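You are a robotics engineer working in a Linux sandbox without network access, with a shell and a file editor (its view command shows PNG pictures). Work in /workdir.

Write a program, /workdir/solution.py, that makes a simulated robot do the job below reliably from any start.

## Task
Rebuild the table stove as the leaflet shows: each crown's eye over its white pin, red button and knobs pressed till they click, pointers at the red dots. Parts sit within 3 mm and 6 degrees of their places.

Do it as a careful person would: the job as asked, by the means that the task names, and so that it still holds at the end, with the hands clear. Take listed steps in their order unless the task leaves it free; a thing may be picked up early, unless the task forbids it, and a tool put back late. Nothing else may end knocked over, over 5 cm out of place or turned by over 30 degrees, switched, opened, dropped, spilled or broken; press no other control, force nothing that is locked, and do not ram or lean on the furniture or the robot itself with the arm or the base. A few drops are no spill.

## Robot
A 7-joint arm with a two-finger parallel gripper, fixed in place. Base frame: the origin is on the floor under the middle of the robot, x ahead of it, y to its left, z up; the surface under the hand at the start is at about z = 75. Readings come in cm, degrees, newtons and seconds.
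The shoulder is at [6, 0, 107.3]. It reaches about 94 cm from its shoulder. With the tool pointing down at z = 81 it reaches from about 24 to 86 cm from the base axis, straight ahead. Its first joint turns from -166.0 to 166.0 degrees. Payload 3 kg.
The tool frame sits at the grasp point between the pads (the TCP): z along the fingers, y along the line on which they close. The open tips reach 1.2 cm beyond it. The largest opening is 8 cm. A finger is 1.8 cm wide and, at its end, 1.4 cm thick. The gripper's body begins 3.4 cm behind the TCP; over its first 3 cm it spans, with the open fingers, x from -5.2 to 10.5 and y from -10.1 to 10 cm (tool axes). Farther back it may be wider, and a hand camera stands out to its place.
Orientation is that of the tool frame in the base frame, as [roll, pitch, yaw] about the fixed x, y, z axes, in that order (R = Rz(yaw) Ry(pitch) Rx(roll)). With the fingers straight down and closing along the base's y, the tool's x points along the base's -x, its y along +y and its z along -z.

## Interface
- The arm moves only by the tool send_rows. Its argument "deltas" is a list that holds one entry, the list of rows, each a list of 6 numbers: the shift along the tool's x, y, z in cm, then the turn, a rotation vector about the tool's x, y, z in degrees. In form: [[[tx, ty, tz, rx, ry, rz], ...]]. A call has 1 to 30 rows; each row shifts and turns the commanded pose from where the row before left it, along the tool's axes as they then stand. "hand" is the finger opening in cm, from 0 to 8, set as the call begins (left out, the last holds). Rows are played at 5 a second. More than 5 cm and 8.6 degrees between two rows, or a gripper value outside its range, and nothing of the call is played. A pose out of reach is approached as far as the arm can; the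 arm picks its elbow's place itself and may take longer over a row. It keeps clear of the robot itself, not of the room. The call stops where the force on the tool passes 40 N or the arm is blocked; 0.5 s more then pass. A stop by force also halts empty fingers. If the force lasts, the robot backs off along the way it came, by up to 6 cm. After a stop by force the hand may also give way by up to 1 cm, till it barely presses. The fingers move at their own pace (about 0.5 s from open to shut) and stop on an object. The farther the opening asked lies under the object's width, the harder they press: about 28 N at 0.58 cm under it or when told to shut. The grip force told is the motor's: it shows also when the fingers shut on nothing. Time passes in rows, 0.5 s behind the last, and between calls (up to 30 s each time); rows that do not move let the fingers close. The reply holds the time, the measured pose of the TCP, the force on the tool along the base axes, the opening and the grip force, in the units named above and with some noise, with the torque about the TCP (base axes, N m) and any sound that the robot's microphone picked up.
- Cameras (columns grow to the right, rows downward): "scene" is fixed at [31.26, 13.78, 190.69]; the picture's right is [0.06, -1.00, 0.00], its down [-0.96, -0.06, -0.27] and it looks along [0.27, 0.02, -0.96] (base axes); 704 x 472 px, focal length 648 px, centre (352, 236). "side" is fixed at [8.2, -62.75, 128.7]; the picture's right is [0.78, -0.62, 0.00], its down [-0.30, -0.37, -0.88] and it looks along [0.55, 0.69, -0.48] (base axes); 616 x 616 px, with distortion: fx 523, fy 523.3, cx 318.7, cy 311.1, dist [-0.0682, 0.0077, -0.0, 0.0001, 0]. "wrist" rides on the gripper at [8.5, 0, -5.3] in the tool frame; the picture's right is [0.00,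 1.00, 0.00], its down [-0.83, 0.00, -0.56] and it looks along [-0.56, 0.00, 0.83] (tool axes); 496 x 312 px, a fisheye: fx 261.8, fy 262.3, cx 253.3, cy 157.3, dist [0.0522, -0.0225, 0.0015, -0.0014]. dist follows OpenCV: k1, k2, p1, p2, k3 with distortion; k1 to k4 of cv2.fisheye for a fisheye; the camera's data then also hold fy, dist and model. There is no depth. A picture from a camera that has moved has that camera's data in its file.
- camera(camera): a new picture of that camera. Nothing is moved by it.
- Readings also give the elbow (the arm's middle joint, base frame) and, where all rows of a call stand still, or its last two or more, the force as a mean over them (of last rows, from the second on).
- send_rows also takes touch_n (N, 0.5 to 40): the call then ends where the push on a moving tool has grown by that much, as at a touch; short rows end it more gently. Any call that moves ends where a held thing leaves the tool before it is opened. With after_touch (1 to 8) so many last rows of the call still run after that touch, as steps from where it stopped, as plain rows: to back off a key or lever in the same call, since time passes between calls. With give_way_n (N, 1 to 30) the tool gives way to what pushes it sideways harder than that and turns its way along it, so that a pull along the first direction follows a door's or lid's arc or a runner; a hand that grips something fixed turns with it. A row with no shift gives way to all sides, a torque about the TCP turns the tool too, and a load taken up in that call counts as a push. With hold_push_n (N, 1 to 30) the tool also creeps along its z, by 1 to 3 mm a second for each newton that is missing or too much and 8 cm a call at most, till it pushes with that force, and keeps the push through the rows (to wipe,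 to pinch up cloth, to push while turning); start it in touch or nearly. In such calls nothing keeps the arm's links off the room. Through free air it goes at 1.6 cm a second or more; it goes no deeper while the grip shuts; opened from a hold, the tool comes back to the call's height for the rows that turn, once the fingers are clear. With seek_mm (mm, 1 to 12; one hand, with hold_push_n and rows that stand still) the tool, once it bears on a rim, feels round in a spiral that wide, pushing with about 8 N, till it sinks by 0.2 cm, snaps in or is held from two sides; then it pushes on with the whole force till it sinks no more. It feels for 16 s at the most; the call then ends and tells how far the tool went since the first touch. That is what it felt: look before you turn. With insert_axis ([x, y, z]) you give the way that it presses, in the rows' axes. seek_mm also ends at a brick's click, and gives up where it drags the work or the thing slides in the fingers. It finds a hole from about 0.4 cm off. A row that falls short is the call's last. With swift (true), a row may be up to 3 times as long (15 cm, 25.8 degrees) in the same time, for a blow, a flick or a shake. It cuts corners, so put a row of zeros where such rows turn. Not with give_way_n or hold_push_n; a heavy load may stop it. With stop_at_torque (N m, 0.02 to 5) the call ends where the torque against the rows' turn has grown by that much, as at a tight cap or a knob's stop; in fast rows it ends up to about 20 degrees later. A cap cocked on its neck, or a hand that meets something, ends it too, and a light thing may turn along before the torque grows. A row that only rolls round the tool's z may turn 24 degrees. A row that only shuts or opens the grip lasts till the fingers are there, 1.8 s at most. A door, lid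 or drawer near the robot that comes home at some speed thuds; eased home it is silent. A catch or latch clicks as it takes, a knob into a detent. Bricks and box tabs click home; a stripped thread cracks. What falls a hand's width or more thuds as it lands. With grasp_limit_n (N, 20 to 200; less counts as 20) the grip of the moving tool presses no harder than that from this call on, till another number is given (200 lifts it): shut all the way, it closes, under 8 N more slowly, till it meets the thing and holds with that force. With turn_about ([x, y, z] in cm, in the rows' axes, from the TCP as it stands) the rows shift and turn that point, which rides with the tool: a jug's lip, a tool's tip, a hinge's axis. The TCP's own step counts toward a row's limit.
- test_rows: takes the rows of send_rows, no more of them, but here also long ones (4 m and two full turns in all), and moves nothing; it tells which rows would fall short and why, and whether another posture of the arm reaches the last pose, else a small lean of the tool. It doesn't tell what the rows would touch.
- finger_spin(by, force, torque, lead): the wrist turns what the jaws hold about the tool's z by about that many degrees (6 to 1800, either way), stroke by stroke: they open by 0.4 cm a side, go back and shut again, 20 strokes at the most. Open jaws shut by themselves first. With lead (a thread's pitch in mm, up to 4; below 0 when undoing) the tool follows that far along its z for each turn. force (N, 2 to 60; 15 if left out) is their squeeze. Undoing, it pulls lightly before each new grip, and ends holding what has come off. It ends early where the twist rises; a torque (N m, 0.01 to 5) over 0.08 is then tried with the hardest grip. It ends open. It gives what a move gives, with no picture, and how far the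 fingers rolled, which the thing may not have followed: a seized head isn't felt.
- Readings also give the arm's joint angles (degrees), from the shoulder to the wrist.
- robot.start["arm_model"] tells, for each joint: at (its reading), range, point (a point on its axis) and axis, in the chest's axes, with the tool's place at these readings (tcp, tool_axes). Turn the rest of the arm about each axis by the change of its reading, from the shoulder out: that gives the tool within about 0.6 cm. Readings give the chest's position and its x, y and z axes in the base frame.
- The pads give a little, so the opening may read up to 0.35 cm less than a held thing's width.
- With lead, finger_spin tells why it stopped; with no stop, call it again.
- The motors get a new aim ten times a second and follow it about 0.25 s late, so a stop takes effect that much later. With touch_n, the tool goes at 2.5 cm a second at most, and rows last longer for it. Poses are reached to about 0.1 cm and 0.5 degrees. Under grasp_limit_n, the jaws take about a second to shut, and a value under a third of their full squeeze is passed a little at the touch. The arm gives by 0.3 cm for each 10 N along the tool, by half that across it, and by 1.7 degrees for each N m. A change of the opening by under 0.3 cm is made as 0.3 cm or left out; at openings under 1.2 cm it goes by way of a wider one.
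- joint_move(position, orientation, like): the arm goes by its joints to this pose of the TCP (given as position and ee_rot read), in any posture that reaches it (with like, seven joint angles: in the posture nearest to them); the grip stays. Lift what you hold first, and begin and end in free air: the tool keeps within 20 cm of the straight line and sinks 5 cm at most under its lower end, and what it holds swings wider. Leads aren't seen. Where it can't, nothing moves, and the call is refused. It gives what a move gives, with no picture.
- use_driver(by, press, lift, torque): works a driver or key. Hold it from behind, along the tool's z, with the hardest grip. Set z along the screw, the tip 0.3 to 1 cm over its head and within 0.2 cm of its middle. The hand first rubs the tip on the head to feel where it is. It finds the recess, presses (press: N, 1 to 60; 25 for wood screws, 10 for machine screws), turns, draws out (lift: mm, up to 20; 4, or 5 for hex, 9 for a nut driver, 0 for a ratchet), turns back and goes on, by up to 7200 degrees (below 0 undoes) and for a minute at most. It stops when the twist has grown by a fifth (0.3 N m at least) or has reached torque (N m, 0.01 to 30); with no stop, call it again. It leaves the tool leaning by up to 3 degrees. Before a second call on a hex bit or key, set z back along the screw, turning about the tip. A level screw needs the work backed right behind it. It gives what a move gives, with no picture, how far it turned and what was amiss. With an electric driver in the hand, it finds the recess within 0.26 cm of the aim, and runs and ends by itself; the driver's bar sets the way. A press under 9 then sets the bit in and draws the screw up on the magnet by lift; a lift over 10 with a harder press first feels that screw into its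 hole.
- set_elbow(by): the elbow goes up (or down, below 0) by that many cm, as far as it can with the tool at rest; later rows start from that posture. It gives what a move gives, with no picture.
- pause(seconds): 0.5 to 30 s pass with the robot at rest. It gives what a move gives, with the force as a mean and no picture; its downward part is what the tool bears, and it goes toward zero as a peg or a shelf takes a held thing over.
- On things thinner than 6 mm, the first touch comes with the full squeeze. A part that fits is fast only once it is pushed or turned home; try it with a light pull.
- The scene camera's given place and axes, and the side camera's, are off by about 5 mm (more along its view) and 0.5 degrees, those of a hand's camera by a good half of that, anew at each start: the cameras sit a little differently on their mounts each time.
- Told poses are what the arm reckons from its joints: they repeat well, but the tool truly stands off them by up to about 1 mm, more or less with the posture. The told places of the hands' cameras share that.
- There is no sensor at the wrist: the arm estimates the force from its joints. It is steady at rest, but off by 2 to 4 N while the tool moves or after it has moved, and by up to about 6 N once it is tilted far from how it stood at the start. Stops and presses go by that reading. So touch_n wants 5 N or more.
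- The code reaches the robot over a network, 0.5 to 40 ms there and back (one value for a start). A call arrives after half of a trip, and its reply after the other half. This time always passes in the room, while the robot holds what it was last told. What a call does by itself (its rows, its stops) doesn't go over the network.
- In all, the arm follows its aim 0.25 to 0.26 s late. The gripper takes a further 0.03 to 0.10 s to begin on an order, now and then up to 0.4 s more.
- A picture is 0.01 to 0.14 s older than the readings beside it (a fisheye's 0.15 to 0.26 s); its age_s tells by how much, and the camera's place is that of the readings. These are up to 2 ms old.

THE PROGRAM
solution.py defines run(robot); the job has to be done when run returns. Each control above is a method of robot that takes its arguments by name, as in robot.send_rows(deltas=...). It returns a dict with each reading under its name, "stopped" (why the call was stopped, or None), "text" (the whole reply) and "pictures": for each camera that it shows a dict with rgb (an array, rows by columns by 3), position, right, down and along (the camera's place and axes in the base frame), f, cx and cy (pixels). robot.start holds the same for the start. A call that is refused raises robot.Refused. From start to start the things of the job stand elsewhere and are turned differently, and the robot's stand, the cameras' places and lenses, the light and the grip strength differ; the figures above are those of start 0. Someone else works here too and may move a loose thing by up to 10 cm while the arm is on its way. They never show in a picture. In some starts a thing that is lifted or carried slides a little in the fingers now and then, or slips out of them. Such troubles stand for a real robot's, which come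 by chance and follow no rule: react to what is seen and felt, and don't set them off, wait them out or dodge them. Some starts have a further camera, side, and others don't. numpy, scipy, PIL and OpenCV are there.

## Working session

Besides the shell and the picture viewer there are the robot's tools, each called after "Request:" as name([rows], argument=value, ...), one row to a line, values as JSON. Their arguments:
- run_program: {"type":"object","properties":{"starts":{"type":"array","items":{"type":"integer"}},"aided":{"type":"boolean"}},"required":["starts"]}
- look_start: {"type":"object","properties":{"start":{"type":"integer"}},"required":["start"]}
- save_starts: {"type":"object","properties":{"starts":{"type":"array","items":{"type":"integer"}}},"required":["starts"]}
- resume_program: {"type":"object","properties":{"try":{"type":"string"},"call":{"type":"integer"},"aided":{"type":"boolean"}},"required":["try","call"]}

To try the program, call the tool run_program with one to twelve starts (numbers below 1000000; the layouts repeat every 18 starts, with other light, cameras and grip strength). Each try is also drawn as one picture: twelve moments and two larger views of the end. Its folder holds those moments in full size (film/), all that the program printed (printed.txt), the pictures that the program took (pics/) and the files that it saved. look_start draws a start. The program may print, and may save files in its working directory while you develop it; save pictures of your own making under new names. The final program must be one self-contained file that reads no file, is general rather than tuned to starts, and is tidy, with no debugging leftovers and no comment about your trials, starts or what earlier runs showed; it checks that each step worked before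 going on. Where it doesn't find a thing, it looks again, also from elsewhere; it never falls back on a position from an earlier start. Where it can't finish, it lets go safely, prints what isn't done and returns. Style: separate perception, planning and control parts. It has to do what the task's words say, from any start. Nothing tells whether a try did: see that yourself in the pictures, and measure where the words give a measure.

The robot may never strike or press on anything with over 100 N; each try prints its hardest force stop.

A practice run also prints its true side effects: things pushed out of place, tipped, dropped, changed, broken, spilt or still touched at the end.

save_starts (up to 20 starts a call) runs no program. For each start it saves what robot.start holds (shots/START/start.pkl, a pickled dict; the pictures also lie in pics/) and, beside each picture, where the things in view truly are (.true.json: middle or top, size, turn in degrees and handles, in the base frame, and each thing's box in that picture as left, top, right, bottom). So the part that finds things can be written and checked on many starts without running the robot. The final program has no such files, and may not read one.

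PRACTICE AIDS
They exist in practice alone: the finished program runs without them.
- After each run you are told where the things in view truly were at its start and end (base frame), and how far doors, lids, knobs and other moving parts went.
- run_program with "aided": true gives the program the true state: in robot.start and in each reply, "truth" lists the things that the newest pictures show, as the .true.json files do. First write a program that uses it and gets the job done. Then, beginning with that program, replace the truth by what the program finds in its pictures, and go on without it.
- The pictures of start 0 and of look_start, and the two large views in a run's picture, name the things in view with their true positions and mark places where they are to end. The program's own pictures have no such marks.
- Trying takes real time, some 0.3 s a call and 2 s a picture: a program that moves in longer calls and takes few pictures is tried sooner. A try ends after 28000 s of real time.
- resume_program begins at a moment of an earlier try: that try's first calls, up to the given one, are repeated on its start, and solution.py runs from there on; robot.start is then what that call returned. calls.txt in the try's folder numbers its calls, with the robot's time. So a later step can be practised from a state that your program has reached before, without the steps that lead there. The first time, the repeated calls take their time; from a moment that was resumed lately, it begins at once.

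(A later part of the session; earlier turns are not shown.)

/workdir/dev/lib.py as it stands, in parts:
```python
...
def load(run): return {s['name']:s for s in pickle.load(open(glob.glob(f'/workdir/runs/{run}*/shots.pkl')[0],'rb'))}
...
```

```bash
cd /workdir; cat dev/t2.py dev/t6.py dev/e4.py dev/mont.py; ls runs/006_start13 runs/006_start13/*|head -60; python -c "
import pickle,json
s=pickle.load(open('shots/13/start.pkl','rb'))
print({k:(v if k!='pictures' else {c:{a:b for a,b in p.items() if a!='rgb'} for c,p in v.items()}) for k,v in s.items() if k!='text'})
"; cat shots/13/pics/*scene*.true.json | head -c 3000
```

```text
exec(open('/workdir/dev/shapefit.py').read())
S=load('004')
def stove(p):
    g=type('P',(),p); o=[]
    for s,ro,ri,py in ((-1,g.Lo,g.Li,g.Lp),(1,g.So,g.Si,g.Sp)):
        B=shift(s*g.bx,g.by)
        o.append(disc(g.dr,0,g.dh,frame=B,tone=-1))
        o.append(Lathe([(ri,g.cb),(0,g.cb),(0,g.dh),(ro,g.dh),(ro,g.ch),(ri,g.ch)],B,creases=(4,5),trust=g.t))
        o.append(disc(g.pr,g.dh,g.ph,frame=B@shift(0,py),trust=g.t))
        for a in (45,135,225,315): o.append(tube(g.si,g.so,0,g.sh,frame=B@turn('z',a)@shift(g.sr),tone=-1))
        K=shift(s*g.kx,g.ky)
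        o.append(Lathe([(0,0),(g.kr,0),(g.kr,g.kh-.1),(g.kr-.1,g.kh),(0,g.kh)],K,tone=-1))
        o.append(disc(g.rr,0,0.02,frame=K@shift(0,g.ry),tone=-1))
        for a,r in ((g.a1,g.r1),(g.a2,g.r2),(g.a3,g.r3)): o.append(disc(r,0,0.02,frame=K@turn('z',a*10)@shift(g.br),tone=-1))
    o.append(Lathe([(0,0),(g.mr,0),(g.mr,g.mh-.1),(g.mr-.1,g.mh),(0,g.mh)],shift(0,g.my),tone=-1))
    return Model(o)
par=dict(bx=9,by=3.3,dr=4,dh=0.1,Lo=2.25,Li=1.6,Lp=3.3,So=1.95,Si=1.25,Sp=2.6,cb=0.3,ch=1.2,pr=.2,ph=2.3,si=.45,so=.8,sh=.6,sr=7.07,kx=9,ky=-8.5,kr=.3,kh=1.4,rr=.45,ry=2.6,a1=14,a2=18.5,a3=23,r1=.28,r2=.22,r3=.15,br=2.6,mr=.3,mh=1.0,my=-8.5,t=0)
T=shift(61.9,21,81.5)@turn('z',-90)
V=[mkview(S[n]) for n in S if n[0]=='S' and n[1]!='B']
par,T,corr,dv=bundle(stove,par,[],T,V,cal=True,sched=(8,6,4,3))
free=[k for k in par if k not in('t','by','cb')]
par,T,corr,dv=bundle(stove,par,free,T,V,corr,cal=True,sched=(4,3,2))
names=[n for n in S if n[0] in'SKM' or n[:2]=='LB']
V=[mkview(S[n]) for n in names]
par['t']=1
par,T,corr,dv=bundle(stove,par,free,T,V,corr,cal=True,sched=(6,5,4,4,3,2,2,1.5,1.5))
pickle.dump((par,T,corr),open('dev/stove.pkl','wb'))
m=stove(par)
cv2.imwrite('v/a.png',mont([draw(V[names.index(n)],[(m,T)],sc=1.6) for n in('S0','LB180','SB90','K90')],2))
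exec(open('/workdir/dev/shapefit.py').read())
S=load('004'); S6=load('006'); S5=load('005'); _,_,corr=pickle.load(open('dev/stove.pkl','rb'))
G=lambda p:type('P',(),p)
def ring(p):
    g=G(p); return Model([Lathe([(g.ri,0),(5.2,0),(g.ro,g.h),(g.rl,g.h2),(g.rb,g.tb),(g.ri,g.tb)],creases=(2,3,4,5))])
def support(p):
    g=G(p); o=[tube(g.ri,g.ro,g.z0,g.z1,tone=-1)]
    for a in (45,135,225,315):
        F=turn('z',a); o+=[disc(g.pr,0,g.h,frame=F@shift(g.r),tone=-1),disc(g.aw,g.ai,7,frame=F@shift(z=g.az)@turn('y',90),tone=-1)]
    return Model(o)
def crown(p):
    g=G(p); return Model([Lathe([(0,0),(g.sr,0),(g.sr,.9),(g.r,.9),(g.r,1.3),(g.rt,2.1),(g.ri,2.1),(g.ri,1.3),(0,1.3)],creases=(6,)),tube(g.ei,g.eo,g.e0,g.e1,frame=shift(0,g.ey))])
def lid(p):
    g=G(p); return Model([Lathe([(0,0),(.77,0),(.77,g.z0),(g.r,g.z0),(g.r,g.z1),(g.r-.5,1.48),(0,1.5)],tone=-1)])
def knob(p):
    g=G(p); return Model([disc(g.r,0,g.z0,tone=-1),Box((-g.w0,-g.l0,g.z0),(g.w0,g.l0,1.5),tone=-1,trust=.3),Box((-g.w,-g.l,1.5),(g.w,g.l,g.h),tone=-1),Box((-g.pw,g.p0,g.ph-.02),(g.pw,g.p1,g.ph),tone=1)])
def button(p):
    g=G(p); return Model([Lathe([(0,0),(g.r,0),(g.r,g.z1),(g.rt,1.8),(0,1.8)],creases=(2,))])
jobs=[('ri',ring,dict(ri=4.1,rb=5,rl=5.78,ro=6.02,h=1.4,h2=1.4,tb=.1),(49.3,-15.8,76.2,0),[]),
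('su',support,dict(ri=6.75,ro=7.25,z0=1.7,z1=2.3,pr=.33,r=7,h=4.6,ai=3.7,aw=.3,az=4.3),(73.5,-14.2,76.2,-80),[]),
('cr',crown,dict(sr=1.07,r=2.1,rt=2.05,ri=.85,ei=.33,eo=.65,e0=.9,e1=1.2,ey=2.6),(76.9,-2.6,76.2,-65),['sr']),
('LC',crown,dict(sr=1.47,r=2.8,rt=2.75,ri=1.25,ei=.33,eo=.65,e0=.9,e1=1.2,ey=3.3),(77.4-.5,44.4+.2,76.2,-115),['sr']),
('li',lid,dict(z0=.7,r=2.1,z1=1.3),(68.2,-2.6,76.2,0),[]),
('kn',knob,dict(r=1.8,z0=.8,w=.58,l=1.6,w0=.62,l0=1.6,h=2.45,ph=2.53,pw=.18,p0=.3,p1=1.55),(60.9,-10.5,76.2,104),[]),
('bu',button,dict(r=.9,z1=1.6,rt=.7),(46.4,-4.1,75,0),['rt'])]
ims=[];res={}
for pre,b,par,t,fix in jobs:
    V=[mkview(S[n],corr) for n in S if n.startswith(pre)]; T=shift(t[0]-.05,t[1],t[2]-.06)@turn('z',t[3]); print('---',pre)
    sp=(1,1,.01,.001,.001,.1)
    par,T,_,_=bundle(b,par,[],T,V,corr,sched=(3,2),sig_pose=sp,bias=False,verbose=False)
    par,T,_,_=bundle(b,par,[k for k in par if k not in fix],T,V,corr,sched=(2.5,2,2,2,1.5,1.5),sig_pose=sp,bias=False,spacing=1.5)
    sz={'ri':220,'su':220}.get(pre,110)
    ims+=[draw(v,[(b(par),T)],carry(T,(0,0,1.3)),sz,380/sz) for v in V[:2]]
cv2.imwrite('v/a.png',mont(ims[:12],4))
def run(robot):
    x=X(robot); sd=robot.start['pictures']['side']; Z=81.72
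    a0=np.degrees(np.arctan2(sd['along'][1],sd['along'][0])); show=sd['position']+sd['along']*30
    def exact(p,R):
        x.go(p,R,show=False,step=2); x.go(p,R,show=False)
    def pick(name,p,az,w,key):
        R=rz(az)@DOWN; p=np.array(p,float); print('=====',name)
        x.go([p[0],p[1],93],R,hand=w,show=False); x.go(p+[0,0,3],R,show=False); exact(p,R)
        r=still(x,5,hand=0); print('closed',r['grip_width'],r['finger_force'],r['force'])
        x.go(p+[0,0,5],R,step=1.5,show=False); still(x); r=x.shot(name+'_up'); print(near(r,key,p),x.last['grip_width'],x.last['force'])
        x.go([p[0],p[1],97],show=False)
    def present(name,key):
        x.go([45,-20,112],show=False); x.go([40,-40,120],rz(a0-90+45)@DOWN,show=False)
        for k,(az,t) in enumerate(((a0,28),(a0,70))):
            x.go(show,rz(az)@ry(t)@DOWN,show=(k==1)); still(x); r=x.shot(f'{name}_s{k}','side')
        x.go([40,-40,120],rz(a0-45)@DOWN,show=False); x.go([45,-10,105],DOWN,show=False)
    def put(name,p,az,w,key,fmax=12,down=1.6):
        R=rz(az)@DOWN; p=np.array(p,float)
        x.go([p[0],p[1],95],R,show=False); x.go(p+[0,0,3],R,show=False); exact(p+[0,0,down],R); still(x); r=x.shot(name+'_hov'); print(near(r,key,p),np.round(np.array(x.last['position'])-p,2))
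        f0=np.array(x.last['force'])
        for k in range(int(down/.15)+12):
            r=x.last=robot.send_rows(deltas=[[[0,0,.15,0,0,0]]]); f=np.array(r['force'])-f0
            print('   ',np.round(np.array(r['position'])-p,2),f.round(1),{k:v for k,v in r.items() if k not in STD} or '')
            if f[2]>fmax or r['stopped']: break
        r=x.shot(name+'_in'); print(near(r,key,p))
        still(x,4,hand=w); x.go(p+[0,0,5],R,step=1.5,show=False); still(x); r=x.shot(name+'_out'); print('after',near(r,key,p)); x.go([p[0],p[1],95],show=False)
    B=np.array([65.053,12.174,Z])
    pick('crown',[76.85,-2.66,76.15+2.2],25,5.6,'small brass'); present('crown','small brass'); put('crown',B+[0,0,.5+2.2],0,5.6,'small brass')
    pick('lid',[68.156,-2.67,76.15+2.0],0,5.6,'small black'); present('lid','small black'); put('lid',B+[0,0,1.8+2.0],0,5.6,'small black')
    a=np.radians(-80); d=np.array([np.cos(a),np.sin(a),0])
    pick('support',np.array([73.46,-14.22,76.15+2.3])+7*d,10,2.6,'support'); put('support',B+[0,-7,2.3],0,2.6,'support')
    pick('knob',[60.86,-10.52,76.15+2.7],14,3,'knob'); present('knob','knob'); put('knob',[53.35,12.174,Z+2.7],180,3,'knob',28,2)
    x.go([50,5,95],rz(90)@DOWN,show=False)
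    pick('button',[46.36,-4.12,74.95+1.7],0,3.4,'button'); present('button','button'); put('button',[53.35,20.974,Z+1.7],0,3.4,'button',28)
    x.save()
import sys,pickle,cv2,numpy as np
def mont(ims,cols,scale=1,names=None):
    ims=[cv2.resize(i,None,fx=scale,fy=scale,interpolation=cv2.INTER_CUBIC) if scale!=1 else i.copy() for i in ims]
    h=max(i.shape[0] for i in ims);w=max(i.shape[1] for i in ims)
    rows=(len(ims)+cols-1)//cols
    out=np.zeros((rows*h,cols*w,3),np.uint8)
    for k,i in enumerate(ims):
        if names: cv2.putText(i,str(names[k]),(3,16),0,0.55,(0,255,255),1,cv2.LINE_AA)
        out[k//cols*h:k//cols*h+i.shape[0],k%cols*w:k%cols*w+i.shape[1]]=i
    return out
if __name__=='__main__':
    S=pickle.load(open(sys.argv[1],'rb')); sel=sys.argv[5:]
    S=[s for s in S if not sel or s['name'] in sel]
    cv2.imwrite(sys.argv[2],mont([s['rgb'][:,:,::-1] for s in S],int(sys.argv[3]),float(sys.argv[4]),[s['name'] for s in S]))
runs/006_start13/calls.txt
runs/006_start13/film.png
runs/006_start13/printed.txt
runs/006_start13/shots.pkl
runs/006_start13/solution.py

runs/006_start13:
calls.txt
film
film.png
pics
printed.txt
shots.pkl
solution.py

runs/006_start13/film:
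00_0s.png
01_17s.png
02_34s.png
03_51s.png
04_68s.png
05_84s.png
06_108s.png
07_128s.png
08_151s.png
09_177s.png
10_209s.png
11_235s.png

runs/006_start13/pics:
000_scene.json
000_scene.png
000_side.json
000_side.png
000_wrist.json
000_wrist.png
009_wrist.json
009_wrist.png
017_side.json
017_side.png
020_side.json
020_side.png
030_wrist.json
030_wrist.png
048_wrist.json
048_wrist.png
053_wrist.json
053_wrist.png
063_wrist.json
063_wrist.png
071_side.json
071_side.png
074_side.json
074_side.png
084_wrist.json
084_wrist.png
101_wrist.json
101_wrist.png
106_wrist.json
106_wrist.png
{'stopped': None, 'clock': 0.0, 'position': [46.23, 14.68, 103.59], 'ee_rot': [-180.0, 0.0, -180.0], 'force': [0.0, 0.0, 0.0], 'ft_torque': [0.0, 0.0, 0.0], 'grip_width': 8.0, 'finger_force': 0.1, 'joint angles': [18.5, -18.2, 1.5, 143.7, 0.6, 54.5, 19.6], 'elbow': [4.01, -0.4, 139.89], 'chest position': [-0.0, -0.0, 107.29], 'chest axes': [[1.0, 0.0, 0.0], [0.0, 1.0, 0.0], [0.0, 0.0, 1.0]], 'pictures': {'scene': {'position': array([ 37.02,  13.12, 187.36]), 'right': array([ 0.2155, -0.9765,  0.    ]), 'down': array([-0.9483, -0.2092, -0.2387]), 'along': array([ 0.2331,  0.0514, -0.9711]), 'f': 648.4, 'cx': 352.0, 'cy': 236.0, 'age_s': 0.105}, 'wrist': {'position': array([ 37.59,  14.68, 109.05]), 'right': array([ 2.e-04,  1.e+00, -8.e-04]), 'down': array([8.272e-01, 4.000e-04, 5.619e-01]), 'along': array([ 5.619e-01, -7.000e-04, -8.272e-01]), 'f': 261.8, 'cx': 253.3, 'cy': 157.3, 'fy': 262.3, 'dist': array([ 0.0522, -0.0225,  0.0015, -0.0014]), 'model': 'fisheye', 'age_s': 0.252}, 'side': {'position': array([ 22.26, -95.25, 142.14]), 'right': array([ 0.9327, -0.3607,  0.    ]), 'down': array([-0.1576, -0.4076, -0.8995]), 'along': array([ 0.3244,  0.8389, -0.437 ]), 'f': 782.3, 'cx': 318.7, 'cy':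 311.1, 'fy': 782.7, 'dist': array([-0.0682,  0.0077, -0.    ,  0.0001,  0.    ]), 'model': 'radial', 'age_s': 0.088}}, 'arm_model': {'at': [18.52, -18.16, 1.48, 143.69, 0.57, 54.49, 19.59], 'range': [[-164.0, 164.0], [-99.0, 99.0], [-164.0, 164.0], [6.0, 174.0], [-164.0, 164.0], [-33.0, 179.0], [-209.0, 119.0]], 'point': [[6.0, 0.0, 0.0], [6.0, 0.0, 0.0], [-3.34, -3.13, 30.03], [4.03, -0.44, 32.6], [37.95, 11.73, 16.99], [37.95, 11.73, 16.99], [46.24, 14.68, 6.29]], 'axis': [[0.0, 0.0, 1.0], [-0.3177, 0.9482, 0.0], [-0.2955, -0.099, 0.9502], [-0.3409, 0.9401, -0.0081], [0.7666, 0.273, -0.5812], [-0.3354, 0.9421, 0.0], [-0.0004, -0.0001, -1.0]], 'slides': [False, False, False, False, False, False, False], 'tcp': [46.24, 14.68, -3.71], 'tool_axes': [[-1.0, -0.0001, 0.0004], [-0.0001, 1.0, -0.0001], [-0.0004, -0.0001, -1.0]]}}
{"time_s": 0.0, "things": [{"name": "cream table stove", "centre": [62.7, 21.0, 80.0], "size": [36.0, 25.6, 7.6], "yaw": -90.0, "tilt": 0, "foot_top_z": [76.2, 83.8], "box": [218, 158, 455, 304]}, {"name": "steel drip ring", "centre": [56.5, 56.0, 76.9], "size": [11.9, 11.6, 1.5], "yaw": -90.0, "tilt": 0, "foot_top_z": [76.2, 77.7], "box": [104, 204, 172, 269]}, {"name": "large brass crown", "centre": [77.4, 44.4, 77.2], "size": [5.6, 6.7, 2.1], "yaw": -115.0, "tilt": 0, "foot_top_z": [76.2, 78.3], "box": [214, 127, 246, 159]}, {"name": "large black burner lid", "centre": [68.2, 44.6, 76.9], "size": [5.6, 5.6, 1.5], "yaw": -90.0, "tilt": 0, "foot_top_z": [76.2, 77.7], "box": [203, 173, 234, 204]}, {"name": "round pan support", "centre": [73.5, 56.2, 78.5], "size": [14.5, 14.5, 4.7], "yaw": -100.0, "tilt": 0, "foot_top_z": [76.2, 80.9], "box": [119, 105, 204, 185]}, {"name": "steel drip ring", "centre": [49.3, -15.8, 76.9], "size": [11.9, 11.6, 1.5],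 "yaw": 135.0, "tilt": 0, "foot_top_z": [76.2, 77.7], "box": [502, 329, 573, 402]}, {"name": "small brass crown", "centre": [77.4, -2.4, 77.2], "size": [4.2, 5.3, 2.1], "yaw": -65.0, "tilt": 0, "foot_top_z": [76.2, 78.3], "box": [474, 178, 499, 207]}, {"name": "small black burner lid", "centre": [68.2, -2.6, 76.9], "size": [4.2, 4.2, 1.5], "yaw": -90.0, "tilt": 0, "foot_top_z": [76.2, 77.7], "box": [465, 230, 490, 254]}, {"name": "round pan support", "centre": [73.5, -14.2, 78.5], "size": [14.5, 14.5, 4.7], "yaw": -80.0, "tilt": 0, "foot_top_z": [76.2, 80.9], "box": [507, 186, 591, 266]}, {"name": "black stove knob", "centre": [60.5, 44.6, 77.4], "size": [3.6, 3.4, 2.5], "yaw": -60.0, "tilt": 0, "foot_top_z": [76.2, 78.7], "box": [197, 217, 218, 240]}, {"name": "black stove knob", "centre": [60.9, -10.5, 77.4], "size": [3.6, 3.4, 2.5], "yaw": 104.0, "tilt": 0, "foot_top_z": [76.2, 78.7], "box": [504, 280, 526, 303]}, {"name": "red spark button", "centre": [46.4, -4.1, 75.9], "size": [1.8, 1.8, 1.8], "yaw": 68.0, "tilt": 0, "foot_top_z": [75.0, 76.8], "box": [458, 362, 470, 373]}, {"name": "grey stove board", "centre": [65.7, 21.0, 75.6], "size": [86.0, 33.0, 1.2], "yaw": -90.0, "tilt": 0, "foot_top_z": [75.0, 76.2], "box": [86, 101, 594, 372]}]}
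```

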